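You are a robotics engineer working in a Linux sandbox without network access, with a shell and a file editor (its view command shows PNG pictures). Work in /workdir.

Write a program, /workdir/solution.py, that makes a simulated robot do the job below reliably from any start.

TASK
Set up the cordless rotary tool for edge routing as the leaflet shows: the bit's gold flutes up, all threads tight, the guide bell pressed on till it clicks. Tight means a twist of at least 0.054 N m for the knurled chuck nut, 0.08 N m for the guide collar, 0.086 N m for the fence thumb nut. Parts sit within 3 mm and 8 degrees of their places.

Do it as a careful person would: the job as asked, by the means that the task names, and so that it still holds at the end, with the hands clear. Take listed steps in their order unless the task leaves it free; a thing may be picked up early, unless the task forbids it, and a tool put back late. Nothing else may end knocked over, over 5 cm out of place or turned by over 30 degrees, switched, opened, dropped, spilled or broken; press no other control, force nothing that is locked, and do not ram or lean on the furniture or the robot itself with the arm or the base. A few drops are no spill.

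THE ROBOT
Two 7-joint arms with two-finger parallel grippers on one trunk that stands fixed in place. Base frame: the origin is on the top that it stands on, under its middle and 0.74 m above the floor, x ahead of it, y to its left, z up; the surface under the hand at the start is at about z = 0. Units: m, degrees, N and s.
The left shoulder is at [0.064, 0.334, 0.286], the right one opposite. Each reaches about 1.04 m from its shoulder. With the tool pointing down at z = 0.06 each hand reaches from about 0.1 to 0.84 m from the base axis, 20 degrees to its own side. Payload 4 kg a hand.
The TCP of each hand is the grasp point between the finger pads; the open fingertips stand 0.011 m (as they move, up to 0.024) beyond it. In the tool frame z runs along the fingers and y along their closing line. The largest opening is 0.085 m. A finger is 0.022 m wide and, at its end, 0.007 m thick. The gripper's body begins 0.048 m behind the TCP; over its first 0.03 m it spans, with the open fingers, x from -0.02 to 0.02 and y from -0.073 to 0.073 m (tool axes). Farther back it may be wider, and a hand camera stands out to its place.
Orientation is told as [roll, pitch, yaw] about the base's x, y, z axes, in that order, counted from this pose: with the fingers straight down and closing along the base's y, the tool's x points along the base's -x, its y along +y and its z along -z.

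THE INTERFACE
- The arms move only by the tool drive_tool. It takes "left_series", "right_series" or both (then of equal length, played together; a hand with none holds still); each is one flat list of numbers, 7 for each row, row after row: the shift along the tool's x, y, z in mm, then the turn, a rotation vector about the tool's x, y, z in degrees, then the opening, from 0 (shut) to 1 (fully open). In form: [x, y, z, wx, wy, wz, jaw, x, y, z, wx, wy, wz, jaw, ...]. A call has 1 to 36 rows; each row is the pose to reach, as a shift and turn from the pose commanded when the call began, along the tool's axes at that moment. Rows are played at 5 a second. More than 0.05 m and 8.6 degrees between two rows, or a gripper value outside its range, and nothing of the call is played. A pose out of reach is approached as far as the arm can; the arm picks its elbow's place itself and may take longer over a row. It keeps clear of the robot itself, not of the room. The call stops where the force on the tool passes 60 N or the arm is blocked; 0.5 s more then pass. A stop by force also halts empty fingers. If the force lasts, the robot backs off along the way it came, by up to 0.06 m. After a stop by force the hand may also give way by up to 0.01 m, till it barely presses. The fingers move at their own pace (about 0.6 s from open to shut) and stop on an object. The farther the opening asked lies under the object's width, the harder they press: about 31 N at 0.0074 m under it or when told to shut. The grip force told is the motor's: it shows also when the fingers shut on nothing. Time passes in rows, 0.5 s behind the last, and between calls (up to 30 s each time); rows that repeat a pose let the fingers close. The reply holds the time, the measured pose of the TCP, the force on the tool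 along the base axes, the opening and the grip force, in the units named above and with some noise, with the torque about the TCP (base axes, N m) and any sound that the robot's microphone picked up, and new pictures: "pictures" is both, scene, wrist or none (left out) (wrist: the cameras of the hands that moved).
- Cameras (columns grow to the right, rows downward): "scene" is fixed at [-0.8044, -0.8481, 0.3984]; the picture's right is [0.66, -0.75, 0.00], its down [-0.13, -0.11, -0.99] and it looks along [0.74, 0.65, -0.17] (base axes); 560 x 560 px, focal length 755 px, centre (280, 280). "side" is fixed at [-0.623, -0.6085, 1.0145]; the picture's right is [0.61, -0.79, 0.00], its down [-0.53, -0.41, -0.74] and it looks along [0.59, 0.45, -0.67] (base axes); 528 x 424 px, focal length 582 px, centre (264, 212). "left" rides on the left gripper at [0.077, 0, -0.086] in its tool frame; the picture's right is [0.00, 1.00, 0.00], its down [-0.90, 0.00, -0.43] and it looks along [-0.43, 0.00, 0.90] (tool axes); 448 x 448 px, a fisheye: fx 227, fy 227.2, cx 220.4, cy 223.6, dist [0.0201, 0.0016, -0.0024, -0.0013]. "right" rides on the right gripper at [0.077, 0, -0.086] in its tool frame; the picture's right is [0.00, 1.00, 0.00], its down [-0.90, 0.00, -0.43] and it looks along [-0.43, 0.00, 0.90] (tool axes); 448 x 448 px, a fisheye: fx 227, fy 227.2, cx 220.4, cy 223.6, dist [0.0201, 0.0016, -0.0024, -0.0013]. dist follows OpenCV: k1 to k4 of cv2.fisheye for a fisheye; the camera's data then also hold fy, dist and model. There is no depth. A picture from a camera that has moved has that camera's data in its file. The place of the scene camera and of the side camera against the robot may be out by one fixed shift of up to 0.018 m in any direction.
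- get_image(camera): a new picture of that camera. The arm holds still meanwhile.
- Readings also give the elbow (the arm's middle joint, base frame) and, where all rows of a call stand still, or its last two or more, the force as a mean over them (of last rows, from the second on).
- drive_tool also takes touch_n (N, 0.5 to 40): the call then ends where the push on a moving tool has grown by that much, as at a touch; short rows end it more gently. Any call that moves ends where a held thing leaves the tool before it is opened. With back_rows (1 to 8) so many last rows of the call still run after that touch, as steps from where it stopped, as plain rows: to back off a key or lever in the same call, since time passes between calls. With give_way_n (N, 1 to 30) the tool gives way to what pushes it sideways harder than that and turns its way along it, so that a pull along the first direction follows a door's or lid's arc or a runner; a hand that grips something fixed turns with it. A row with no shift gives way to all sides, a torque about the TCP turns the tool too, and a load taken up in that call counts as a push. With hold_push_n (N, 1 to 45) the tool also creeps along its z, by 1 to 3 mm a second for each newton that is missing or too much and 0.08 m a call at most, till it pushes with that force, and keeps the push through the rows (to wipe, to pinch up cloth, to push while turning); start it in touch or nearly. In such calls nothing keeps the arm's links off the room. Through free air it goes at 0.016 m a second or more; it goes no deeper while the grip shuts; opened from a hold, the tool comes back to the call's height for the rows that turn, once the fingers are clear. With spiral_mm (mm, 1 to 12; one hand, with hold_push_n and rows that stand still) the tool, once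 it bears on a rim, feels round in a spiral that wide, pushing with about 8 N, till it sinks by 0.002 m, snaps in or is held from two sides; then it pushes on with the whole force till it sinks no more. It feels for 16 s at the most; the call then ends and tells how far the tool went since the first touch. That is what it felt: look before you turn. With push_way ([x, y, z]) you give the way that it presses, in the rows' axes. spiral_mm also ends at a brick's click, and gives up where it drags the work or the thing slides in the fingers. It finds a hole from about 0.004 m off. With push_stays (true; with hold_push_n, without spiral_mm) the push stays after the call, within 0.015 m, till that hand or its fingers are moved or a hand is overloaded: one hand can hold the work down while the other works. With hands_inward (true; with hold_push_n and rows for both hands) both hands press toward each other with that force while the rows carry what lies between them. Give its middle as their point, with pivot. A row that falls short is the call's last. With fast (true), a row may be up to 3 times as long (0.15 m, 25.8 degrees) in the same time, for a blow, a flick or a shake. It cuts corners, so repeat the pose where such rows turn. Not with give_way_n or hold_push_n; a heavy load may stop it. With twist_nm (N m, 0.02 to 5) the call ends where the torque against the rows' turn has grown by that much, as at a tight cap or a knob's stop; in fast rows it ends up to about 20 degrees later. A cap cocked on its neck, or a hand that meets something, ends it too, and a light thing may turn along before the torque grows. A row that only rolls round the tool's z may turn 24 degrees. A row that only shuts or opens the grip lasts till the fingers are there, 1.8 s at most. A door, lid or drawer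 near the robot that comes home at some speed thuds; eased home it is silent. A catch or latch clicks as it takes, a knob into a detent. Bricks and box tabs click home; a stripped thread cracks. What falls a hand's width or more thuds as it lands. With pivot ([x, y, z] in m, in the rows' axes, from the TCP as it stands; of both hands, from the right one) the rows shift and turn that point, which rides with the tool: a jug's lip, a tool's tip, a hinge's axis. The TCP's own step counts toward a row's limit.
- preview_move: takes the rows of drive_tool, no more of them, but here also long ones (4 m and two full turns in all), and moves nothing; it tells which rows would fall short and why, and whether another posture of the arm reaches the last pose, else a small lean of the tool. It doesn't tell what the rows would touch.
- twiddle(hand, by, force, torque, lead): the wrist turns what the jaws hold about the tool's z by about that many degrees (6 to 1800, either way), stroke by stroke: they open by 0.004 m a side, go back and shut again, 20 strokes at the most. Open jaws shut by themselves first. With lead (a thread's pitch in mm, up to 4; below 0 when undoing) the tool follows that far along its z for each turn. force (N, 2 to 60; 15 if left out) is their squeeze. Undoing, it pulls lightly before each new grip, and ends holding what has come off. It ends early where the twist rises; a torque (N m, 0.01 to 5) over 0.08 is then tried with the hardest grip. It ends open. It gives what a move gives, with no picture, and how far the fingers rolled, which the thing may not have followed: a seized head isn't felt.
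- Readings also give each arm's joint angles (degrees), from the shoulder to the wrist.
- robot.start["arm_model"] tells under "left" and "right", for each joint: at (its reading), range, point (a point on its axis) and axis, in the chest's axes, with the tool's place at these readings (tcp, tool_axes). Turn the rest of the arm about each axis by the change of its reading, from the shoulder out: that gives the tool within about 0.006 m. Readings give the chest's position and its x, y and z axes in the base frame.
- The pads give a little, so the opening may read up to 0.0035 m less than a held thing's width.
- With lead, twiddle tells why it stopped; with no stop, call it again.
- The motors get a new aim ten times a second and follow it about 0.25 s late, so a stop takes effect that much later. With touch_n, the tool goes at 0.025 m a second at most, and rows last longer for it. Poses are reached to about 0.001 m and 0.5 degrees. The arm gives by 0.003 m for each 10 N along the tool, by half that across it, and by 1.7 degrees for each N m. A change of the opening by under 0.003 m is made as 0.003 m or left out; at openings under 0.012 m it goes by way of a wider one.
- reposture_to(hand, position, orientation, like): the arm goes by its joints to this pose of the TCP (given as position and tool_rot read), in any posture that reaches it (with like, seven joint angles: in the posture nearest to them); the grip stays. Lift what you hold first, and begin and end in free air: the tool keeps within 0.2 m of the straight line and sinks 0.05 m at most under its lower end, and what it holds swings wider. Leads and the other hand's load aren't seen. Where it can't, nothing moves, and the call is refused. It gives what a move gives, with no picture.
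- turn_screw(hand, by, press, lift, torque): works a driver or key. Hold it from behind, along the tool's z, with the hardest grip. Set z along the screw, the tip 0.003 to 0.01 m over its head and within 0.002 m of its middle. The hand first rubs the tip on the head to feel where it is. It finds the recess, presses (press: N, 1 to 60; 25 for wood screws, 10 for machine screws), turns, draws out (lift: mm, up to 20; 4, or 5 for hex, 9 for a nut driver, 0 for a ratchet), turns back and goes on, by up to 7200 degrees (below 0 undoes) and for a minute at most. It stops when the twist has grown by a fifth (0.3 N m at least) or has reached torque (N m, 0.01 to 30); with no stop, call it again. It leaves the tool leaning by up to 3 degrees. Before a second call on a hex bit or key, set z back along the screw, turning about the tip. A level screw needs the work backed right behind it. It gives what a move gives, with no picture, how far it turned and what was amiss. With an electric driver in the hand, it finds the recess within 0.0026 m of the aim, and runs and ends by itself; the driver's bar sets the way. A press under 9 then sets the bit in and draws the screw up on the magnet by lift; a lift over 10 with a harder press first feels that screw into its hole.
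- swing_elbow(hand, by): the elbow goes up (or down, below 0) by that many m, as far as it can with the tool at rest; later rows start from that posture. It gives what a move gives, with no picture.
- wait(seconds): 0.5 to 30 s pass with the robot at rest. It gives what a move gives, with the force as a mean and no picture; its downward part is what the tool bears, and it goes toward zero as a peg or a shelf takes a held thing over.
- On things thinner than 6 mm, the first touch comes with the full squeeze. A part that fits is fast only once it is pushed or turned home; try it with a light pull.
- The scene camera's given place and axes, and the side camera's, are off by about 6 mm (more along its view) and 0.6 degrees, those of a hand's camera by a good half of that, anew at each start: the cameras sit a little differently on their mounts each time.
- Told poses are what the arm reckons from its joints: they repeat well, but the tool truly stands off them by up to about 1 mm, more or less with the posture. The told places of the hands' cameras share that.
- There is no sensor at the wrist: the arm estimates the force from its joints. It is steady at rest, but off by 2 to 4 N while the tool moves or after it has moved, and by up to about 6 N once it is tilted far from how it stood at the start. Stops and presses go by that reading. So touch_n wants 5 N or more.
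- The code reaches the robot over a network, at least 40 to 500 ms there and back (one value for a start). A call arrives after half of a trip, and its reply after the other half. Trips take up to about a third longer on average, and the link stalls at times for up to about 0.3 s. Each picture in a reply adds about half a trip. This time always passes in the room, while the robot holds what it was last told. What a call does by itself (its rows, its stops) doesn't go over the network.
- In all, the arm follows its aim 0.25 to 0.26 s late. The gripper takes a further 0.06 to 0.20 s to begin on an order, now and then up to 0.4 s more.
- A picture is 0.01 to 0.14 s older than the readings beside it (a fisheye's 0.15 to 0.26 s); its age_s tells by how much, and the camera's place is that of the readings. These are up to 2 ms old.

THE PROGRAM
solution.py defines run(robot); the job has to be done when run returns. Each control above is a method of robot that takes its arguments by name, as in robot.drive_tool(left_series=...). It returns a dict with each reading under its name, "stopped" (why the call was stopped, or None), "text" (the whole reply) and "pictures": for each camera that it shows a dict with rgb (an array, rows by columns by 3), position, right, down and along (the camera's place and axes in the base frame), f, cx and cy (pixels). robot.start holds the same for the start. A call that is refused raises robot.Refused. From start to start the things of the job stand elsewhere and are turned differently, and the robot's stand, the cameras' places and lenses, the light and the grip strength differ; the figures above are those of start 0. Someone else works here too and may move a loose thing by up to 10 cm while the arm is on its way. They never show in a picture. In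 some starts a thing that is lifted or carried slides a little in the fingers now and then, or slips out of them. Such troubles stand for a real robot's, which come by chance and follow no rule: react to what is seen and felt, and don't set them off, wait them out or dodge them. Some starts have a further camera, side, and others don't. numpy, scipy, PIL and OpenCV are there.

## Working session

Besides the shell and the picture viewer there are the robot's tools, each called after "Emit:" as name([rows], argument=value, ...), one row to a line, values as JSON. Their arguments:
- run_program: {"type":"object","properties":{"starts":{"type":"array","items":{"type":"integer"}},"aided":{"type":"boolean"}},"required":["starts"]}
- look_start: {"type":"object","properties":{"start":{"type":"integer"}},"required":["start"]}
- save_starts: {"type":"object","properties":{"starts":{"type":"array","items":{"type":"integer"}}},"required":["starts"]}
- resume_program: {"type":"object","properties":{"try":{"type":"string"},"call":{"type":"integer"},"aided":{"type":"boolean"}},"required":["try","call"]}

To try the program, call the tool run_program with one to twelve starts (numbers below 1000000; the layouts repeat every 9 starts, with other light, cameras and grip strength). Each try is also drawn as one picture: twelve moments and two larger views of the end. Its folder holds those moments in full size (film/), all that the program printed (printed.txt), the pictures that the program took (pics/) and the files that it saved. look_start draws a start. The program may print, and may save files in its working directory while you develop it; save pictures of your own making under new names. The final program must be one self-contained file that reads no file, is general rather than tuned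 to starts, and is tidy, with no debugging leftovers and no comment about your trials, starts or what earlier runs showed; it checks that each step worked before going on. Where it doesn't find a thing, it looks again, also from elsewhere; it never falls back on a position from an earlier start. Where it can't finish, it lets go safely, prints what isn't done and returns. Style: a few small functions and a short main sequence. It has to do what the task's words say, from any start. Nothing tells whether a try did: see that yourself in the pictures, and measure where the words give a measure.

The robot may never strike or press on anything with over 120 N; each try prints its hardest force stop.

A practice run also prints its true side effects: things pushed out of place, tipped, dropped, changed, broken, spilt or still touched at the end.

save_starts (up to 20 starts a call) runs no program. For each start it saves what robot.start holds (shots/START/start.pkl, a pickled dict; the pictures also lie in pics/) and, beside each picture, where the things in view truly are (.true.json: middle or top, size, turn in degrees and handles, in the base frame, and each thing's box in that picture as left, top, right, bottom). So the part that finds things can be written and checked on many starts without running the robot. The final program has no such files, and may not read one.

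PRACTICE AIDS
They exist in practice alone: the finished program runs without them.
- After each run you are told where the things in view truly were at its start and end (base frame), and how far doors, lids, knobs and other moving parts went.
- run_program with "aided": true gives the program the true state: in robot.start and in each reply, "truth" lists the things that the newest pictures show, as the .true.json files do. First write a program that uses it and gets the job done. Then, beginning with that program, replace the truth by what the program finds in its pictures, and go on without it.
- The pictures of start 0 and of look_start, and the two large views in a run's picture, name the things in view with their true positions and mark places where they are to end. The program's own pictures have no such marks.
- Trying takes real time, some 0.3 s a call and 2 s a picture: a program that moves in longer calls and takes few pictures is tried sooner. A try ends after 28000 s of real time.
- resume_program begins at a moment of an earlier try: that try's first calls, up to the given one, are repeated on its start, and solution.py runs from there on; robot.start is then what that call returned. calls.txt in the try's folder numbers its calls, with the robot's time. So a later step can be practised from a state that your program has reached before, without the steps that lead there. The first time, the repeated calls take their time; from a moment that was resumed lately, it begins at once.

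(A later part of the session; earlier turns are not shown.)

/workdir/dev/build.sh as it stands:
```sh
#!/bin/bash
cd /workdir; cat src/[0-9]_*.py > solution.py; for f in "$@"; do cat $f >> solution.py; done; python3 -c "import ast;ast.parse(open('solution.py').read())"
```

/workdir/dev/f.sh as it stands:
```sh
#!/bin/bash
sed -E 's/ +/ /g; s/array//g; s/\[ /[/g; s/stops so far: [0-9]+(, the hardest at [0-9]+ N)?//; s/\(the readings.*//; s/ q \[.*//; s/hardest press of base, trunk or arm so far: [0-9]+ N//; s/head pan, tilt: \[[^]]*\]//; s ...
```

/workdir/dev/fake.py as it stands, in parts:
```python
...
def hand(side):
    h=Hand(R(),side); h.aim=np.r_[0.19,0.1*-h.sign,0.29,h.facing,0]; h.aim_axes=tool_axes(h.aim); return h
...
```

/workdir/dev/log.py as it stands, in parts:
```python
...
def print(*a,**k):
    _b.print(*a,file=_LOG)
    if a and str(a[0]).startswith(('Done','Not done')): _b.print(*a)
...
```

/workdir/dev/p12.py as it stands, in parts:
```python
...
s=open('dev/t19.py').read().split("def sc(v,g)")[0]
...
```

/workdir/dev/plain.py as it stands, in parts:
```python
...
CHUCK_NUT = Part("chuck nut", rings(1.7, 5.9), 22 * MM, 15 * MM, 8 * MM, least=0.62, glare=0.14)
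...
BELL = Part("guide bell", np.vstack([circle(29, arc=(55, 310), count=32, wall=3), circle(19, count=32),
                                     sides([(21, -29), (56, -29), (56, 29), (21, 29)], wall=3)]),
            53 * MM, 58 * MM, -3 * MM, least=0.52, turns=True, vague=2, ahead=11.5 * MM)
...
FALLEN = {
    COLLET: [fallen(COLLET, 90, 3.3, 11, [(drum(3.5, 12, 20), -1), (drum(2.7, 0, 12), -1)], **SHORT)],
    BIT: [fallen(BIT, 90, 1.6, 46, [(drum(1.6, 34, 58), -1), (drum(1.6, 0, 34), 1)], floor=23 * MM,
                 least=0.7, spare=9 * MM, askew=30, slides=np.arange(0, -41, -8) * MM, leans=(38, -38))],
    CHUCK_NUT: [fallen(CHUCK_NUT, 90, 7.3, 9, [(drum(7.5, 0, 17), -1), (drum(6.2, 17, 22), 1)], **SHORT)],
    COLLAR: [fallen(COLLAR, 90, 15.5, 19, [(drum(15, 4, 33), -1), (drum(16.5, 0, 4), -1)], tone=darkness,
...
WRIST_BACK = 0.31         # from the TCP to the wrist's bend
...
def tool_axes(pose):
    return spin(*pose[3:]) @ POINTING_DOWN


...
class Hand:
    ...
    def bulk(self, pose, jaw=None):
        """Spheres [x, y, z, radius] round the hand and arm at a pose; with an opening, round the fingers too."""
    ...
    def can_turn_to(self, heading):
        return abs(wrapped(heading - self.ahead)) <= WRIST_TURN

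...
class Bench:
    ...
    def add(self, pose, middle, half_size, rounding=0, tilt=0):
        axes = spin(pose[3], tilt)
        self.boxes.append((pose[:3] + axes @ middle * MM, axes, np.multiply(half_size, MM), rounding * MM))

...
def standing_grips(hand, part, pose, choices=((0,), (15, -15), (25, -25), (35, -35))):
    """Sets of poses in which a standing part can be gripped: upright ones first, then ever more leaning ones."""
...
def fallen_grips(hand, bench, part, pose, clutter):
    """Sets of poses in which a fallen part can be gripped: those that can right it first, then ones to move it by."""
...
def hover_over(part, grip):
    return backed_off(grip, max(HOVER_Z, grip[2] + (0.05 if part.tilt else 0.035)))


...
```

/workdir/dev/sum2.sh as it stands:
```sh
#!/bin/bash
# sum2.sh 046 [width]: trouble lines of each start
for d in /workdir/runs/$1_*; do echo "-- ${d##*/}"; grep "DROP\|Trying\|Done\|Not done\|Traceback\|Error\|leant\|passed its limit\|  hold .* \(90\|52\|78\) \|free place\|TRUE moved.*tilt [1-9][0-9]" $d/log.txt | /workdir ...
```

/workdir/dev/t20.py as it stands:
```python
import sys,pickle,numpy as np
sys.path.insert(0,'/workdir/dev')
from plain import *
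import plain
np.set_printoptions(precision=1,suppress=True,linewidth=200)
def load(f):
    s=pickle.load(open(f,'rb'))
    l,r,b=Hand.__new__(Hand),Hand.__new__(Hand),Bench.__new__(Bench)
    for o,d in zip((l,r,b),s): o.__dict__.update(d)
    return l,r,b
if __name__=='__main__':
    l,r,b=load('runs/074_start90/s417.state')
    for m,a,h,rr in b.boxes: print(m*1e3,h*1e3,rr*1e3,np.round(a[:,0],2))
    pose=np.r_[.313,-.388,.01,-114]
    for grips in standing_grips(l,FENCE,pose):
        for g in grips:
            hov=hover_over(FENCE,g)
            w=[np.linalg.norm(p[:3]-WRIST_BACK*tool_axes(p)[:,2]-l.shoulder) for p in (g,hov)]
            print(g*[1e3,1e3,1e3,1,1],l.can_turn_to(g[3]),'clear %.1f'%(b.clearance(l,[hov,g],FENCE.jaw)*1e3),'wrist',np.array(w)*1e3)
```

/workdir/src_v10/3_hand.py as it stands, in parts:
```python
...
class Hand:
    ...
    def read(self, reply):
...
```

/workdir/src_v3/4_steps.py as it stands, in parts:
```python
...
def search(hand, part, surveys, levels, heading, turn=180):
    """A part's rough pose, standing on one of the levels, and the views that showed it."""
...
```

Emit:
run_program(starts=[117,118,119,120,121,122,123,124,125], aided=true)

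```text
start 117: the program ran to its end; ended at 3026 s after 2091 calls; force stops 0; side effects: none; picture: runs/083_start117/film.png
truly, at the start (base frame, m): collet middle [0.155, 0.08, 0.023], turned -90.0 degrees; fluted trimming bit middle [0.155, 0.13, 0.041], turned -90.0 degrees; edge fence middle [0.3, -0.306, 0.009], turned -117.0 degrees; knurled chuck nut middle [0.166, 0.168, 0.023], turned -89.0 degrees; guide collar middle [0.065, 0.132, 0.017], turned -57.0 degrees; guide bell middle [0.162, -0.203, 0.036], turned -87.0 degrees; fence thumb nut middle [0.037, -0.115, 0.007], turned -107.0 degrees; fence thumb nut middle [0.08, -0.207, 0.007], turned -65.0 degrees; edge guide leaflet middle [0.311, 0.076, 0.133], turned -97.0 degrees; sander leaflet middle [0.339, -0.65, 0.133], turned -90.0 degrees; cordless rotary tool middle [0.125, -0.05, 0.087], turned -90.0 degrees; scrap tray middle [0.115, -0.52, 0.015], turned -90.0 degrees
truly, at the end (base frame, m): fluted trimming bit middle [0.125, -0.05, 0.183], turned -94.0 degrees; edge fence middle [0.3, -0.306, 0.009], turned -117.0 degrees; knurled chuck nut middle [0.125, -0.05, 0.169], turned -45.0 degrees; guide collar middle [0.125, -0.05, 0.158], turned -72.0 degrees; guide bell middle [0.157, -0.26, 0.026], turned -66.0 degrees; fence thumb nut middle [0.037, -0.115, 0.007], turned -107.0 degrees; fence thumb nut middle [0.08, -0.207, 0.007], turned -65.0 degrees; cordless rotary tool middle [0.125, -0.05, 0.087], turned -90.0 degrees; edge guide leaflet middle [0.311, 0.076, 0.133], turned -97.0 degrees; new rubber drum middle [0.145, -0.91, 0.03], turned -90.0 degrees; sander leaflet middle [0.339, -0.65, 0.133], turned -90.0 degrees
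Not done: guide bell, and the steps after it (the guide bell could not be put in its place).

start 118: the program ran to its end; ended at 559 s after 491 calls; force stops 0; side effects: none; picture: runs/083_start118/film.png
truly, at the start (base frame, m): collet middle [0.155, 0.08, 0.023], turned -90.0 degrees; fluted trimming bit middle [0.155, 0.13, 0.041], turned -90.0 degrees; edge fence middle [0.268, -0.243, 0.009], turned -59.0 degrees; knurled chuck nut middle [0.163, 0.188, 0.023], turned -95.0 degrees; guide collar middle [0.079, 0.12, 0.017], turned -119.0 degrees; guide bell middle [0.17, -0.224, 0.036], turned -68.0 degrees; fence thumb nut middle [0.081, -0.196, 0.007], turned -103.0 degrees; fence thumb nut middle [0.027, -0.14, 0.007], turned -103.0 degrees; edge guide leaflet middle [0.341, 0.106, 0.133], turned -88.0 degrees; cordless rotary tool middle [0.125, -0.05, 0.087], turned -90.0 degrees
truly, at the end (base frame, m): collet middle [0.125, -0.05, 0.165], turned -36.0 degrees; fluted trimming bit middle [0.125, -0.05, 0.183], turned -90.0 degrees; edge fence middle [0.268, -0.243, 0.009], turned -59.0 degrees; knurled chuck nut middle [0.156, 0.001, 0.017], turned -136.0 degrees; guide collar middle [0.079, 0.12, 0.017], turned -119.0 degrees; guide bell middle [0.17, -0.224, 0.036], turned -68.0 degrees; fence thumb nut middle [0.081, -0.196, 0.007], turned -103.0 degrees; fence thumb nut middle [0.027, -0.14, 0.007], turned -103.0 degrees; edge guide leaflet middle [0.341, 0.106, 0.133], turned -88.0 degrees; cordless rotary tool middle [0.125, -0.05, 0.087], turned -90.0 degrees; blue t-shirt middle [0.064, 0.567, 0.032], its own corners (two of the hem, then the upper outer ends) [[0.059, 0.646, 0.001], [0.068, 0.574, 0.001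], [-0.034, 0.517, 0.001], [0.141, 0.622, 0.001]], the middle of its top edge [0.042, 0.483, 0.005], 20% lying open
Not done: chuck nut, and the steps after it (the chuck nut could not be put in its place).

start 119: the program ran to its end; ended at 1599 s after 775 calls; force stops 0; side effects: none; picture: runs/083_start119/film.png
truly, at the start (base frame, m): collet middle [0.155, 0.08, 0.023], turned -90.0 degrees; fluted trimming bit middle [0.155, 0.13, 0.041], turned -90.0 degrees; edge fence middle [0.26, -0.335, 0.009], turned -70.0 degrees; knurled chuck nut middle [0.153, 0.166, 0.023], turned -100.0 degrees; guide collar middle [0.029, 0.106, 0.017], turned -91.0 degrees; guide bell middle [0.272, -0.203, 0.036], turned -94.0 degrees; fence thumb nut middle [0.129, -0.213, 0.007], turned -98.0 degrees; fence thumb nut middle [-0.029, -0.251, 0.007], turned -72.0 degrees; edge guide leaflet middle [0.301, 0.15, 0.133], turned -93.0 degrees; sander leaflet middle [0.339, -0.65, 0.133], turned -90.0 degrees; cordless rotary tool middle [0.125, -0.05, 0.087], turned -90.0 degrees
truly, at the end (base frame, m): edge fence middle [0.125, -0.082, 0.215], turned -89.0 degrees; knurled chuck nut middle [0.125, -0.05, 0.169], turned 6.0 degrees; guide collar middle [0.125, -0.05, 0.158], turned -30.0 degrees; guide bell middle [0.125, -0.064, 0.189], turned -90.0 degrees; fence thumb nut middle [0.105, -0.095, 0.223], turned 140.0 degrees; fence thumb nut middle [0.145, -0.095, 0.223], turned -66.0 degrees; cordless rotary tool middle [0.125, -0.05, 0.087], turned -89.0 degrees; edge guide leaflet middle [0.301, 0.15, 0.133], turned -93.0 degrees; new rubber drum middle [0.145, -0.91, 0.03], turned -90.0 degrees; sander leaflet middle [0.339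, -0.65, 0.133], turned -90.0 degrees
Done: the tool is set up for edge routing.

start 120: the program ran to its end; ended at 1155 s after 1454 calls; force stops 0; side effects: eg bit is still touched; picture: runs/083_start120/film.png
truly, at the start (base frame, m): collet middle [0.155, 0.08, 0.023], turned -90.0 degrees; fluted trimming bit middle [0.155, 0.13, 0.041], turned -90.0 degrees; edge fence middle [0.266, -0.3, 0.009], turned -76.0 degrees; knurled chuck nut middle [0.161, 0.157, 0.023], turned -94.0 degrees; guide collar middle [0.064, 0.118, 0.017], turned -86.0 degrees; guide bell middle [0.132, -0.179, 0.036], turned -94.0 degrees; fence thumb nut middle [0.058, -0.206, 0.007], turned -110.0 degrees; fence thumb nut middle [-0.011, -0.187, 0.007], turned -78.0 degrees; sander leaflet middle [0.339, -0.65, 0.133], turned -90.0 degrees; edge guide leaflet middle [0.295, 0.155, 0.133], turned -91.0 degrees; cordless rotary tool middle [0.125, -0.05, 0.087], turned -90.0 degrees; worn sanding sleeve middle [0.125, -0.74, 0.117], turned -90.0 degrees; scrap tray middle [0.115, -0.52, 0.015], turned -90.0 degrees
truly, at the end (base frame, m): collet middle [0.125, -0.05, 0.165], turned -70.0 degrees; fluted trimming bit middle [0.129, 0.163, 0.262], turned -168.0 degrees; edge fence middle [0.266, -0.3, 0.009], turned -76.0 degrees; knurled chuck nut middle [0.161, 0.157, 0.023], turned -94.0 degrees; guide collar middle [0.064, 0.118, 0.017], turned -86.0 degrees; guide bell middle [0.132, -0.179, 0.036], turned -94.0 degrees; fence thumb nut middle [0.058, -0.206, 0.007], turned -110.0 degrees; fence thumb nut middle [-0.011, -0.187, 0.007], turned -78.0 degrees; edge guide leaflet middle [0.295, 0.155, 0.133], turned -91.0 degrees; cordless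 rotary tool middle [0.125, -0.05, 0.087], turned -90.0 degrees; blue t-shirt middle [0.064, 0.567, 0.032], its own corners (two of the hem, then the upper outer ends) [[0.059, 0.646, 0.001], [0.068, 0.574, 0.001], [-0.034, 0.517, 0.001], [0.141, 0.622, 0.001]], the middle of its top edge [0.042, 0.483, 0.005], 20% lying open
Not done: bit, and the steps after it (the bit could not be put in its place).

start 121: the program ran to its end; ended at 1602 s after 940 calls; force stops 0; side effects: none; picture: runs/083_start121/film.png
truly, at the start (base frame, m): collet middle [0.155, 0.13, 0.023], turned -90.0 degrees; fluted trimming bit middle [0.155, 0.18, 0.041], turned -90.0 degrees; edge fence middle [0.256, -0.209, 0.009], turned -95.0 degrees; knurled chuck nut middle [0.141, 0.235, 0.023], turned -90.0 degrees; guide collar middle [0.034, 0.123, 0.017], turned -96.0 degrees; guide bell middle [0.15, -0.155, 0.036], turned -111.0 degrees; fence thumb nut middle [0.008, -0.13, 0.007], turned -103.0 degrees; fence thumb nut middle [0.014, -0.088, 0.007], turned -81.0 degrees; edge guide leaflet middle [0.333, 0.119, 0.133], turned -91.0 degrees; cordless rotary tool middle [0.125, 0.0, 0.087], turned -90.0 degrees; sander leaflet middle [0.339, -0.6, 0.133], turned -90.0 degrees
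truly, at the end (base frame, m): fluted trimming bit middle [0.125, 0.0, 0.183], turned -90.0 degrees; edge fence middle [0.125, -0.032, 0.215], turned -90.0 degrees; knurled chuck nut middle [0.125, 0.0, 0.169], turned -66.0 degrees; guide collar middle [0.125, 0.0, 0.158], turned -51.0 degrees; guide bell middle [0.125, -0.013, 0.189], turned -90.0 degrees; fence thumb nut middle [0.145, -0.045, 0.223], turned -128.0 degrees; fence thumb nut middle [0.105, -0.045, 0.223], turned -75.0 degrees; cordless rotary tool middle [0.125, 0.0, 0.087], turned -90.0 degrees; worn sanding sleeve middle [0.125, -0.69, 0.117], turned -90.0 degrees; edge guide leaflet middle [0.333, 0.119, 0.133], turned -91.0 degrees; new rubber drum middle [0.145, -0.86, 0.03], turned -90.0 degrees
Done: the tool is set up for edge routing.

start 122: the program ran to its end; ended at 2032 s after 983 calls; force stops 0; side effects: none; picture: runs/083_start122/film.png
truly, at the start (base frame, m): collet middle [0.155, 0.08, 0.023], turned -90.0 degrees; fluted trimming bit middle [0.155, 0.13, 0.041], turned -90.0 degrees; edge fence middle [0.228, -0.331, 0.009], turned -72.0 degrees; knurled chuck nut middle [0.165, 0.177, 0.023], turned -88.0 degrees; guide collar middle [0.087, 0.149, 0.017], turned -114.0 degrees; guide bell middle [0.211, -0.179, 0.036], turned -99.0 degrees; fence thumb nut middle [0.012, -0.135, 0.007], turned -110.0 degrees; fence thumb nut middle [0.05, -0.111, 0.007], turned -95.0 degrees; edge guide leaflet middle [0.307, 0.139, 0.133], turned -85.0 degrees; sander leaflet middle [0.339, -0.65, 0.133], turned -90.0 degrees; cordless rotary tool middle [0.125, -0.05, 0.087], turned -90.0 degrees; scrap tray middle [0.115, -0.52, 0.015], turned -90.0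 degrees
truly, at the end (base frame, m): fluted trimming bit middle [0.125, -0.05, 0.183], turned -90.0 degrees; edge fence middle [0.124, -0.082, 0.215], turned -92.0 degrees; knurled chuck nut middle [0.125, -0.05, 0.169], turned 113.0 degrees; guide collar middle [0.125, -0.05, 0.158], turned -114.0 degrees; guide bell middle [0.125, -0.063, 0.189], turned -92.0 degrees; fence thumb nut middle [0.144, -0.095, 0.223], turned -122.0 degrees; fence thumb nut middle [0.104, -0.094, 0.223], turned -118.0 degrees; cordless rotary tool middle [0.125, -0.05, 0.087], turned -90.0 degrees; edge guide leaflet middle [0.307, 0.139, 0.133], turned -85.0 degrees; new rubber drum middle [0.145, -0.91, 0.03], turned -90.0 degrees; sander leaflet middle [0.339, -0.65, 0.133], turned -90.0 degrees
Done: the tool is set up for edge routing.

start 123: the program ran to its end; ended at 2338 s after 1367 calls; force stops 0; side effects: none; picture: runs/083_start123/film.png
truly, at the start (base frame, m): collet middle [0.155, 0.08, 0.023], turned -90.0 degrees; fluted trimming bit middle [0.155, 0.13, 0.041], turned -90.0 degrees; edge fence middle [0.16, -0.338, 0.009], turned -104.0 degrees; knurled chuck nut middle [0.164, 0.19, 0.023], turned -85.0 degrees; guide collar middle [0.01, 0.093, 0.017], turned -102.0 degrees; guide bell middle [0.227, -0.228, 0.036], turned -114.0 degrees; fence thumb nut middle [0.088, -0.151, 0.007], turned -123.0 degrees; fence thumb nut middle [-0.045, -0.201, 0.007], turned -107.0 degrees; sander leaflet middle [0.339, -0.65, 0.133], turned -90.0 degrees; edge guide leaflet middle [0.311, 0.096, 0.133], turned -86.0 degrees; cordless rotary tool middle [0.125, -0.05, 0.087], turned -90.0 degrees; worn sanding sleeve middle [0.125,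 -0.74, 0.117], turned -90.0 degrees; scrap tray middle [0.115, -0.52, 0.015], turned -90.0 degrees
truly, at the end (base frame, m): fluted trimming bit middle [0.125, -0.05, 0.183], turned -19.0 degrees; edge fence middle [0.126, -0.082, 0.215], turned -89.0 degrees; knurled chuck nut middle [0.125, -0.05, 0.169], turned -22.0 degrees; guide collar middle [0.125, -0.05, 0.158], turned 20.0 degrees; guide bell middle [0.125, -0.064, 0.189], turned -89.0 degrees; fence thumb nut middle [0.146, -0.095, 0.223], turned -128.0 degrees; fence thumb nut middle [0.106, -0.096, 0.223], turned -132.0 degrees; cordless rotary tool middle [0.125, -0.05, 0.087], turned -89.0 degrees; worn sanding sleeve middle [0.125, -0.74, 0.117], turned -90.0 degrees; edge guide leaflet middle [0.311, 0.096, 0.133], turned -86.0 degrees; new rubber drum middle [0.145, -0.91, 0.03], turned -90.0 degrees; sander leaflet middle [0.339, -0.65, 0.133], turned -90.0 degrees
Done: the tool is set up for edge routing.

start 124: the program ran to its end; ended at 3666 s after 1496 calls; force stops 0; side effects: none; picture: runs/083_start124/film.png
truly, at the start (base frame, m): collet middle [0.155, 0.08, 0.023], turned -90.0 degrees; fluted trimming bit middle [0.155, 0.13, 0.041], turned -90.0 degrees; edge fence middle [0.29, -0.298, 0.009], turned -112.0 degrees; knurled chuck nut middle [0.164, 0.167, 0.023], turned -89.0 degrees; guide collar middle [0.091, 0.151, 0.017], turned -86.0 degrees; guide bell middle [0.173, -0.202, 0.036], turned -92.0 degrees; fence thumb nut middle [0.058, -0.183, 0.007], turned -91.0 degrees; fence thumb nut middle [0.024, -0.252, 0.007], turned -70.0 degrees; edge guide leaflet middle [0.313, 0.085, 0.133], turned -82.0 degrees; sander leaflet middle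 [0.339, -0.65, 0.133], turned -90.0 degrees; cordless rotary tool middle [0.125, -0.05, 0.087], turned -90.0 degrees; scrap tray middle [0.115, -0.52, 0.015], turned -90.0 degrees
truly, at the end (base frame, m): collet middle [0.125, -0.05, 0.165], turned -21.0 degrees; fluted trimming bit middle [0.125, -0.05, 0.183], turned -89.0 degrees; edge fence middle [0.291, -0.298, 0.009], turned -112.0 degrees; knurled chuck nut middle [0.125, -0.05, 0.169], turned 34.0 degrees; guide collar middle [0.125, -0.05, 0.158], turned -85.0 degrees; guide bell middle [0.263, -0.339, 0.027], turned 128.0 degrees; fence thumb nut middle [0.058, -0.183, 0.007], turned -91.0 degrees; fence thumb nut middle [0.024, -0.252, 0.007], turned -70.0 degrees; worn sanding sleeve middle [0.125, -0.74, 0.117], turned -90.0 degrees; cordless rotary tool middle [0.125, -0.05, 0.087], turned -89.0 degrees; new rubber drum middle [0.145, -0.91, 0.03], turned -90.0 degrees; sander leaflet middle [0.339, -0.65, 0.133], turned -90.0 degrees; edge guide leaflet middle [0.313, 0.085, 0.133], turned -82.0 degrees; scrap tray middle [0.115, -0.52, 0.015], turned -90.0 degrees
Not done: guide bell, and the steps after it (the guide bell could not be put in its place).

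start 125: the program ran to its end; ended at 1784 s after 948 calls; force stops 0; side effects: none; picture: runs/083_start125/film.png
truly, at the start (base frame, m): collet middle [0.155, 0.08, 0.023], turned -90.0 degrees; fluted trimming bit middle [0.155, 0.13, 0.041], turned -90.0 degrees; edge fence middle [0.28, -0.203, 0.009], turned -76.0 degrees; knurled chuck nut middle [0.148, 0.156, 0.023], turned -91.0 degrees; guide collar middle [0.055, 0.103, 0.017], turned -70.0 degrees; guide bell middle [0.178, -0.221, 0.036], turned -92.0 degrees; fence thumb nut middle [0.093, -0.186, 0.007], turned -108.0 degrees; fence thumb nut middle [-0.025, -0.122, 0.007], turned -112.0 degrees; edge guide leaflet middle [0.303, 0.159, 0.133], turned -96.0 degrees; cordless rotary tool middle [0.125, -0.05, 0.087], turned -90.0 degrees
truly, at the end (base frame, m): fluted trimming bit middle [0.125, -0.05, 0.183], turned -95.0 degrees; edge fence middle [0.125, -0.082, 0.215], turned -91.0 degrees; knurled chuck nut middle [0.125, -0.05, 0.169], turned -29.0 degrees; guide collar middle [0.125, -0.05, 0.158], turned -64.0 degrees; guide bell middle [0.125, -0.063, 0.189], turned -91.0 degrees; fence thumb nut middle [0.104, -0.095, 0.223], turned -174.0 degrees; fence thumb nut middle [0.144, -0.095, 0.223], turned -128.0 degrees; cordless rotary tool middle [0.125, -0.05, 0.087], turned -89.0 degrees; worn sanding sleeve middle [0.125, -0.74, 0.117], turned -90.0 degrees; edge guide leaflet middle [0.303, 0.159, 0.133], turned -96.0 degrees; new rubber drum middle [0.145, -0.91, 0.03], turned -90.0 degrees; sander leaflet middle [0.339, -0.65, 0.133], turned -90.0 degrees
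Done: the tool is set up for edge routing.
```

```bash
cd /workdir; dev/sum2.sh 083 900 | grep -v '^$'
```

```text
-- 083_start117
DROP#158 bit L0;[121 62 2] tilt 90;slip;the fingers missed the bit.;[122 63 2] tilt 90;something is in the way beside the bit.;the fingers missed the bit.;something is in the way beside the bit.;the fingers missed the bit.;[119 65 2] tilt 90;hold90:117;slip;[113 99 8] tilt 76;hold90:75;aside#662;[104 171 2] tilt 90;hold90:-52;DROP#959 guide bell L0;[157 -260 26] tilt 52;slip;the guide bell is where the hand cannot get at it.;Not done: guide bell, and the steps after it (the guide bell could not be put in its place).;
-- 083_start118
DROP#92 collet L1;slip;DROP#276 chuck nut L0;slip;the chuck nut is where the hand cannot get at it.;there is no room to set the chuck nut down.;the chuck nut is where the hand cannot get at it.;Not done: chuck nut, and the steps after it (the chuck nut could not be put in its place).;
-- 083_start119
aside#443;DROP#486 fence L1;slip;aside#608;Done: the tool is set up for edge routing.;
-- 083_start120
DROP#154 bit L1;[140 22 11] tilt 97;slip;hold90:122;aside#233;[-7 134 2] tilt 90;hold90:-63;aside#306;[-35 196 2] tilt 90;hold90:52;[125 52 2] tilt 90;slip;the fingers missed the bit.;[123 52 2] tilt 90;the fingers missed the bit.;[117 49 2] tilt 90;the fingers missed the bit.;[116 50 2] tilt 90;the right hand met something.;the fingers missed the bit.;[111 48 2] tilt 90;hold90:117;there is no room to set the bit down.;[110 47 2] tilt 90;hold90:117;there is no room to set the bit down.;the right hand could not get to its place.;Not done: bit, and the steps after it (the bit could not be put in its place).;
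-- 083_start121
DROP#89 collet L1;slip;aside#302;DROP#352 chuck nut L1;[81 90 7] tilt 90;slip;hold90:55;aside#468;[23 169 7] tilt 90;hold90:55;Done: the tool is set up for edge routing.;
-- 083_start122
DROP#92 collet L0;slip;DROP#272 chuck nut L1;[105 91 7] tilt 90;slip;hold90:-90;aside#349;[24 133 7] tilt 90;hold90:-63;slip;DROP#774 thumb nut L0;slip;aside#904;Done: the tool is set up for edge routing.;
-- 083_start123
DROP#166 bit L1;[154 24 11] tilt 97;slip;something is in the way beside the bit.;hold90:122;aside#297;[44 157 2] tilt 90;[83 226 2] tilt 90;the fingers missed the bit.;hold90:52;DROP#499 chuck nut L1;[124 44 7] tilt 90;slip;hold90:-90;aside#576;[82 125 7] tilt 90;hold90:-90;aside#639;[39 143 7] tilt 90;hold90:-63;the fence is where the hand cannot get at it.;aside#964;the left hand could not get to its place.;DROP#1118 thumb nut L0;slip;aside#1172;slip;Done: the tool is set up for edge routing.;
-- 083_start124
DROP#214 chuck nut L0;slip;the guide collar is not where it should be.;DROP#454 guide bell L1;[263 -339 27] tilt 165;slip;the guide bell is nowhere to be seen.;Not done: guide bell, and the steps after it (the guide bell could not be put in its place).;
-- 083_start125
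DROP#277 guide collar L0;slip;the guide collar is not where it should be.;DROP#453 guide bell L0;[175 -283 26] tilt 52;slip;hold52:52;aside#577;[278 -312 26] tilt 52;hold52:-36;hold52:-37;DROP#847 thumb nut L1;slip;Done: the tool is set up for edge routing.;
```

```bash
cd /workdir && awk '/DROP #276/,0' runs/083_start118/log.txt | dev/f.sh 170 | grep -v "SCORE\|ELBOW\|TRUE in hand" | head -40; echo ....; awk '/DROP #959/,0' runs/083_start117/log.txt | grep -v "SCORE\|ELBOW\|TRUE in hand" | cut -c1-200 | head -20
```

```text
DROP #276 chuck nut leg 0 from [145.2 64.12 64.08 225 ]
 shut 0.0 [144.7 64.4 102.9] [1.4, 1.7, 2.1]
 TRUE moved knurled chuck nut [156 1 17] yaw -136.0 tilt 0
Trying again: the chuck nut slipped out of the fingers.
 not sighted #292 chuck nut
 not sighted #292 chuck nut
 not sighted #298 chuck nut
 not sighted #298 chuck nut
 spot #310 chuck nut 2 [159.86 -0.5 22 180 ] 0.91
Trying again: the chuck nut is where the hand cannot get at it.
 spot #322 chuck nut 2 [158.84 1.27 22 180 ] 0.90
Trying again: the chuck nut is where the hand cannot get at it.
 spot #333 chuck nut 2 [159.17 1.38 22 180 ] 0.93
Trying again: the chuck nut is where the hand cannot get at it.
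 spot #344 chuck nut 2 [158.44 -0.28 22 180 ] 0.84
Trying again: the chuck nut is where the hand cannot get at it.
 spot #355 chuck nut 2 [157.95 -0.15 22 180 ] 0.78
Trying again: the chuck nut is where the hand cannot get at it.
 spot #366 chuck nut 2 [158.46 2.84 34 180 ] 0.76
 suspects #366 chuck nut []
Trying again: the chuck nut is where the hand cannot get at it.
 spot #377 chuck nut 2 [158.31 3.11 34 180 ] 0.77
 plan chuck nut [158.31 8.22 38.03 90 15 ] [90.0]
 ease [157.41 7.37 38.03 90 15 ] [157.7 8.3 38.8]
 settle #398 [157.41 7.37 38.03 90 15 ] miss [0.29 0.73 1.27]
 shut 0.0148 [157.7 8.3 39.1] [2.2, 6.0, 1.9]
 hold chuck nut 0.0 [-3.07 0 12.26] lean 15.0
Trying again: there is no room to set the chuck nut down.
 settle #403 [157.41 8.4 69.04 90 15 ] miss [-0.01 -0.3 0.46]
 ease [157.21 8.4 35.04 90 15 ] [157.4 8.5 39.1]
 lower [1.5, -0.4, 0.3] top [157.44 2.37 28.06 90 ]
 spot #422 chuck nut 2 [160.24 -0.29 22 180 ] 0.94
Trying again: the chuck nut is where the hand cannot get at it.
 spot #435 chuck nut 2 [160.18 -0.49 22 180 ] 0.94
Trying again: the chuck nut is where the hand cannot get at it.
 spot #448 chuck nut 2 [159.86 -0.72 22 180 ] 0.94
Trying again: the chuck nut is where the hand cannot get at it.
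 spot #461 chuck nut 2 [160.31 -0.42 22 180 ] 0.94
Trying again: the chuck nut is where the hand cannot get at it.
 spot #474 chuck nut 2 [160.03 -0.39 22 180 ] 0.94
....
DROP #959 guide bell leg 0 from [ 160.2  -185.78   83.08  -87.41]
  shut 0.0 [ 160.2 -197.4  111.2] [-2.0, 1.6, -1.7]
    TRUE moved guide bell [ 157. -260.   26.] yaw -66.0 tilt 52
Trying again: the guide bell slipped out of the fingers.
    not sighted #975 guide bell
    not sighted #975 guide bell
    not sighted #981 guide bell
    not sighted #981 guide bell
    spot #992 guide bell 2 [ 274.31 -296.53   53.    -30.  ] 0.29
    suspects #992 guide bell [array([ 155.68, -264.24,   29.  ])]
    sight_fallen #1002 guide bell [ 155.68 -264.24   29.  ] (52, 0.0, array([ 158.72, -264.76,   47.6 ,  -66.68,   52.  ]))
    cannot follow [ 160.59 -269.09   36.69  -66.68  -27.  ] z [0.29 0.29 0.29 0.09] row 5, 6, 7, 8, 9 (row 5: the arm would meet the other arm; short by 0.091 m and 0.0 degrees; no clear [70 25 -5 78 
    cannot follow [ 160.59 -269.09   36.69  -66.68  -27.  ] z [0.29 0.29 0.29 0.2 ] row 5, 6, 7, 8, 10 (row 5: the arm would meet the other arm; short by 0.007 m and 1.0 degrees; no clea [70 25 -5 78 
    cannot follow [ 160.59 -269.09   36.69  -66.68  -27.  ] z [0.29 0.29 0.29 0.12] row 5, 6, 7, 9 (row 5: the arm would meet the robot's body; short by 0.004 m and 0.0 degrees; no clear [70 25 -5 78 
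    cannot follow [ 160.59 -269.09   36.69  -66.68  -27.  ] z [0.29 0.29 0.29 0.09] row 9 (row 9: the arm would meet the robot's body; short by 0.024 m and 0.0 degrees; no clear posture  [70 25 -5 78 
    cannot follow [ 160.59 -269.09   36.69  -66.68  -27.  ] z [0.29 0.29 0.29 0.2 ] row 10 (row 10: the arm would meet the robot's body; short by 0.024 m and 0.0 degrees; no clear postur [70 25 -5 78 
    cannot follow [ 160.59 -269.09   36.69  -66.68  -27.  ] z [0.29 0.29 0.29 0.12] row 9 (row 9: the arm would meet the robot's body; short by 0.024 m and 0.0 degrees; no clear posture  [70 25 -5 78 
    cannot follow [ 160.59 -269.09   36.69  -66.68  -38.  ] z [0.29 0.29 0.29 0.09] row 10 (row 10: the arm would meet the robot's body; short by 0.006 m and 0.0 degrees; no clear postur [70 25 -5 78 
    cannot follow [ 160.59 -269.09   36.69  -66.68  -38.  ] z [0.29 0.29 0.29 0.2 ] row 11 (row 11: the arm would meet the robot's body; short by 0.006 m and 0.0 degrees; no clear postur [70 25 -5 78 
    cannot follow [ 160.59 -269.09   36.69  -66.68  -38.  ] z [0.29 0.29 0.29 0.12] row 10 (row 10: the arm would meet the robot's body; short by 0.006 m and 0.0 degrees; no clear postur [70 25 -5 78 
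```

```bash
cd /workdir && awk '/hold bit 90.*lean 52/,0' runs/083_start120/log.txt | dev/f.sh 170 | grep -v "SCORE\|ELBOW\|spot\|suspects" | head -70; grep -c "cannot follow" runs/083_start120/log.txt
```

```text
 hold bit 90 [-14.76 -0 19.18] lean 52.0
 seating [125.02 -49.92 200 75 ]
 ! #387 t=520 r [102.7 11.4 266.4] [0.4, -0.1, 0.8] w 0.0 heard: thud | stopped in row 4 (right hand): the held thing left the tool; the commanded pose is now the measure
 SHORT [131.29 -26.55 266.17 130.45 0 ] [102.7 11.4 266.4] [114.7, 8.2, 37.1, 107.0, 174.2, -66.6, -125.2]
 TRUE moved fluted trimming bit [125 52 2] yaw -136.0 tilt 90
Trying again: the bit slipped out of the fingers.
 ! #398 t=532 r [131.1 -27.2 287.8] [-1.3, -0.2, 0.4] w 0.0 right hand out of reach, approached as far as the arm can: row 2 (row 2: joint 5, 6 at its end (1 is at the sh
 SHORT [131.29 -26.55 296.17 75 52 ] [131.1 -27.2 287.8] [84.7, 40.0, 16.0, 75.4, 175.3, -117.6, -172.4]
 flutes None guess [125.02 -49.92 212 -90 ]
 flutes None guess [125.02 -49.92 212 -90 ]
 sight_fallen #438 bit [139.67 38.56 4.6 ] (90, 0.0, ([136.93, 39.97, 1.6 , -47.2 , 90 ]))
 plan bit [115.19 63.45 26.38 102.8 27 ] [102.80342270670678]
 settle #465 [115.19 63.45 31.38 102.8 27 ] miss [-0.29 -0.15 -0.78]
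 ease [115.19 63.45 20.38 102.8 27 ] [115.2 63.6 26.5]
 shut 0.0 [115.4 65 28.7] [1.1, 0.2, 7.3]
Trying again: the fingers missed the bit.
 TRUE moved fluted trimming bit [123 52 2] yaw -142.0 tilt 90
 sight_fallen #496 bit [129.63 44.26 4.6 ] (90, 0.0, ([133.39, 38.3 , 1.6 , -51.82, 90 ]))
 plan bit [108.66 69.74 26.38 98.18 27 ] [98.18187643508276]
 settle #521 [108.66 69.74 31.38 98.18 27 ] miss [0.24 -0.04 -0.08]
 ease [108.66 69.74 20.38 98.18 27 ] [109 70 26.8]
 shut 0.0 [108.5 71.5 28.9] [0.3, -0.3, 7.0]
Trying again: the fingers missed the bit.
 TRUE moved fluted trimming bit [117 49 2] yaw 29.0 tilt 90
 sight_fallen #552 bit [121.85 39.89 4.6 ] (90, 0.0, ([124.49, 33.74, 1.6 , -62.68, 90 ]))
 plan bit [109.8 62.16 26.38 102.32 27 ] [102.32350068633482]
 settle #582 [109.8 62.16 31.38 102.32 27 ] miss [-0 0.74 -0.18]
 ease [109.8 62.16 20.38 102.32 27 ] [110.3 62.4 26.7]
 shut 0.0 [108.9 65.3 28.7] [-0.3, 1.3, 6.8]
Trying again: the fingers missed the bit.
 TRUE moved fluted trimming bit [116 50 2] yaw 18.0 tilt 90
 sight_fallen #613 bit [119.49 38.89 4.6 ] (90, 0.0, ([121.41, 33.07, 1.6 , -72.98, 90 ]))
 plan bit [114.38 56.02 26.38 107.02 27 ] [107.02431694180865]
 ! #635 t=815 r [114.8 56.1 33.5] [0.6, 0.3, 0.6] w 0.0125  | stopped in row 3 (right hand): the arm was blocked (arm near the robot's body); the commanded pose is now th
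Trying again: the right hand met something.
 sight_fallen #663 bit [121.58 30.64 4.6 ] (90, 0.0, ([120.65, 32.51, 1.6 , -73.86, 90 ]))
 plan bit [116.2 47.88 26.38 91.14 27 ] [91.14152405167385]
 settle #684 [116.2 47.88 31.38 91.14 27 ] miss [0.3 0.12 -0.28]
 ease [116.2 47.88 20.38 91.14 27 ] [115.6 48.2 26.6]
 ! #688 t=889 r [116.3 49.8 29 ] [0.4, 0.0, 2.9] w 0.0  | stopped in row 2 (right hand): the held thing left the tool; the commanded pose is now the measured one
 shut 0.0 [116.3 49.8 29 ] [0.4, 0.0, 2.9]
Trying again: the fingers missed the bit.
 TRUE moved fluted trimming bit [111 48 2] yaw -168.0 tilt 90
 sight_fallen #717 bit [114.13 28.13 4.6 ] (90, 0.0, ([113.22, 31.12, 1.6 , -79.75, 90 ]))
 plan bit [108.95 54.73 26.38 100.25 27 ] [100.24740349685146]
 settle #738 [108.95 54.73 31.38 100.25 27 ] miss [-0.05 -0.03 -0.58]
 ease [108.95 54.73 20.38 100.25 27 ] [109.2 55.2 26.7]
 shut 0.0027 [109 54.9 26.5] [0.3, -0.2, 2.5]
 hold bit 90 [-10.27 -0 33.13] lean 117.0
 seating None
Trying again: there is no room to set the bit down.
 settle #1073 [108.91 54.93 56.46 100.25 27 ] miss [0.09 -0.13 0.14]
 ease [108.91 54.93 22.46 100.25 27 ] [109.6 55.7 29.2]
 lower [1.1, -0.2, 2.3] top [113.97 31.9 4.34 100.25]
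 TRUE moved fluted trimming bit [110 47 2] yaw -168.0 tilt 90
 sight_fallen #1105 bit [111.98 36.59 4.6 ] (90, 0.0, ([112.36, 29.88, 1.6 , -79.83, 90 ]))
 plan bit [108.12 53.5 26.38 100.17 27 ] [100.17343022014825]
 settle #1128 [108.12 53.5 31.38 100.17 27 ] miss [-0.32 0.1 -0.58]
 ease [108.12 53.5 20.38 100.17 27 ] [108.4 53.5 26.6]
 shut 0.0027 [108.4 54.2 26.4] [1.3, -1.4, 4.0]
 hold bit 90 [-10.52 -0 33.34] lean 117.0
 seating None
Trying again: there is no room to set the bit down.
 ! #1430 t=1140 r [126.7 169.5 288.5] [1.1, -0.2, 1.7] w 0.0027 right hand out of reach, approached as far as the arm can: row 1 (row 1: the arm would meet the other arm;
 SHORT [148.03 54 56.53 100.17 27 ] [126.7 169.5 288.5] [92.1, 50.7, 19.7, 38.2, 175.0, -117.8, -157.1]
 ! #1431 t=1141 r [127.4 167.4 283.4] [1.1, -0.5, 0.9] w 0.0027 right hand out of reach, approached as far as the arm can: row 1 (row 1: the arm would meet the other arm;
 SHORT [148.03 54 56.53 100.17 27 ] [127.4 167.4 283.4] [92.4, 50.2, 19.9, 40.1, 175.1, -116.4, -157.0]
Trying again: the right hand could not get to its place.
 ! #1436 t=1144 r [128.4 164.1 280.5] [0.7, 0.5, 0.7] w 0.0027 right hand out of reach, approached as far as the arm can: row 1 (row 1: the arm would meet the other arm; 
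 SHORT [148.03 54 56.53 100.17 27 ] [128.4 164.1 280.5] [92.7, 49.6, 20.2, 42.0, 175.0, -115.2, -156.8]
584
```

```bash
cd /workdir && python3 - <<'E'
import re,glob
for d in sorted(glob.glob('runs/0[4-8]*_start*')):
    try: t=open(d+'/log.txt').read()
    except: continue
    prev=None
    for m in re.finditer(r'settle #(\d+) (\[[^\]]*\]) miss \[[^\]]*\] q \[([^\]]*)\]',t):
        q=[int(x) for x in m[3].split()]
        if abs(q[4])>100 or q[5]<10:
            print(d[5:],m[1],re.sub(r'\.\d*| +(?= )','',m[2]),q,'OK' if 'Done' in t else 'FAIL')
            if q[5]<0 and prev: break
            prev=q
E
```

```text
045_start0 1500 [ 204 -246 36 -68 -36 ] [48, 58, -49, 112, 119, 45, -110] OK
046_start2 754 [ 109 -77 257 -105 -55 ] [56, 5, 1, 144, -104, 41, 142] OK
051_start8 451 [135 154 43 92 -17 ] [75, 36, -6, 117, 6, 8, 8] FAIL
082_start115 742 [ 110 -76 256 -105 -56 ] [25, 8, -31, 144, -108, 38, 149] OK
083_start120 371 [-23 182 30 130 -38 ] [76, 46, -10, 121, 58, -24, -12] FAIL
083_start120 465 [115 63 31 102 27 ] [104, 54, 28, 89, 166, -67, -150] FAIL
```

```bash
cd /workdir && dev/build.sh && cp solution.py dev/plain.py && cat > dev/t21.py <<'E'
from t20 import *
import glob,re
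class NoClutter:
    def under(s,*a): return 0.0
def worst(b,hand,path,jaw):
    poses = np.vstack([path[-1], *(np.linspace(a, b_, 10) for a, b_ in zip(path, path[1:]))])
    best=(9,)
    for pose in poses:
        sp=hand.bulk(pose,jaw)
        for i,(m,a,h,rr) in enumerate(b.boxes):
            d=np.linalg.norm(np.maximum(np.abs((sp[:,:3]-m)@a)-h,0),axis=-1)-rr-sp[:,3]
            if d.min()<best[0]: best=(d.min(),i,int(d.argmin()),np.round(sp[d.argmin()]*1e3))
    return 'clear %.1f box %d sphere %d %s'%(best[0]*1e3,*best[1:]),best[0]
def last(d): return load(sorted(glob.glob('/workdir/runs/'+d+'/*.state'),key=lambda f:int(re.search(r's(\d+)\.state',f)[1]))[-1])
def show(b,h,part,sets,least=-.012):
    for grips in sets:
        for g in grips:
            hov=hover_over(part,g); s,c=worst(b,h,[hov,g],part.jaw)
            w=[np.linalg.norm(p[:3]-WRIST_BACK*tool_axes(p)[:,2]-h.shoulder) for p in (g,hov)]
            if c>least: print(g*[1e3,1e3,1e3,1,1],h.can_turn_to(g[3]),s,'wrist',np.array(w)*1e3)
if __name__=='__main__':
    l,r,b=last('083_start118'); show(b,r,CHUCK_NUT,standing_grips(r,CHUCK_NUT,np.r_[.156,.001,.028,180]),-.006)
    print()
    l,r,b=last('083_start117'); b.add(np.r_[.303,-.645,0,0,27][:5],(100,0,150),(100,212,150),3,27)
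    P=FALLEN[BELL][0]; show(b,l,P,fallen_grips(l,b,P,np.r_[.1587,-.2648,.0476,-66.7,52],NoClutter()),-.1)
E
cd dev; python3 t21.py
```

```text
[156.    6.1  38.   90.   15. ] True clear -3.0 box 6 sphere 0 [144.   3.  26.  12.] wrist [433.4 455.8]
[156.    8.2  38.4  90.   25. ] True clear -2.8 box 6 sphere 0 [144.   3.  28.  12.] wrist [483.3 512.8]
[156.    9.5  38.   90.   35. ] True clear -3.4 box 6 sphere 0 [144.   3.  28.  12.] wrist [529.4 568.3]

[ 160.6 -269.1   36.7  -66.7   16. ] True clear -8.8 box 4 sphere 5 [ 123. -304.   98.   26.] wrist [695.7 716.2]
[ 160.6 -269.1   36.7 -246.7  -36. ] False clear -6.9 box 4 sphere 4 [ 130. -319.   84.   26.] wrist [788.7 828.6]
[ 160.6 -269.1   36.7 -246.7    0. ] False clear -6.5 box 4 sphere 4 [ 116. -288.   95.   26.] wrist [613.8 621.4]
[ 160.6 -269.1   36.7  -66.7    0. ] True clear -6.5 box 4 sphere 5 [ 116. -288.   95.   26.] wrist [613.8 621.4]
[ 160.6 -269.1   36.7 -246.7   27. ] False clear 4.2 box 4 sphere 4 [ 106. -264.   88.   26.] wrist [476.4 457. ]
[ 160.6 -269.1   36.7 -246.7  -27. ] False clear -8.3 box 4 sphere 4 [ 127. -312.   88.   26.] wrist [748.5 778.8]
[ 160.6 -269.1   36.7  -66.7   27. ] True clear -8.3 box 4 sphere 5 [ 127. -312.   88.   26.] wrist [748.5 778.8]
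[ 160.6 -269.1   36.7  -66.7  -27. ] True clear 4.2 box 4 sphere 5 [ 106. -264.   88.   26.] wrist [476.4 457. ]
[ 160.6 -269.1   36.7 -246.7  -38. ] False clear -6.5 box 4 sphere 4 [ 131. -321.   82.   26.] wrist [797.2 839.5]
[ 160.6 -269.1   36.7 -246.7   38. ] False clear -5.0 box 7 sphere 9 [112. -94. 172.  26.] wrist [428.4 392.6]
[ 160.6 -269.1   36.7  -66.7  -38. ] True clear 9.6 box 4 sphere 5 [ 102. -255.   82.   26.] wrist [428.4 392.6]
[ 160.6 -269.1   36.7  -66.7   38. ] True clear -6.5 box 4 sphere 5 [ 131. -321.   82.   26.] wrist [797.2 839.5]
[ 160.6 -269.1   36.7 -246.7    0. ] False clear -6.5 box 4 sphere 4 [ 116. -288.   95.   26.] wrist [613.8 621.4]
[ 160.6 -269.1   36.7  -66.7    0. ] True clear -6.5 box 4 sphere 5 [ 116. -288.   95.   26.] wrist [613.8 621.4]
[ 160.6 -269.1   36.7 -246.7   27. ] False clear 4.2 box 4 sphere 4 [ 106. -264.   88.   26.] wrist [476.4 457. ]
[ 160.6 -269.1   36.7 -246.7  -27. ] False clear -8.3 box 4 sphere 4 [ 127. -312.   88.   26.] wrist [748.5 778.8]
[ 160.6 -269.1   36.7  -66.7   27. ] True clear -8.3 box 4 sphere 5 [ 127. -312.   88.   26.] wrist [748.5 778.8]
[ 160.6 -269.1   36.7  -66.7  -27. ] True clear 4.2 box 4 sphere 5 [ 106. -264.   88.   26.] wrist [476.4 457. ]
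[ 160.6 -269.1   36.7 -246.7  -38. ] False clear -6.5 box 4 sphere 4 [ 131. -321.   82.   26.] wrist [797.2 839.5]
[ 160.6 -269.1   36.7 -246.7   38. ] False clear -5.0 box 7 sphere 9 [112. -94. 172.  26.] wrist [428.4 392.6]
[ 160.6 -269.1   36.7  -66.7  -38. ] True clear 9.6 box 4 sphere 5 [ 102. -255.   82.   26.] wrist [428.4 392.6]
[ 160.6 -269.1   36.7  -66.7   38. ] True clear -6.5 box 4 sphere 5 [ 131. -321.   82.   26.] wrist [797.2 839.5]
```

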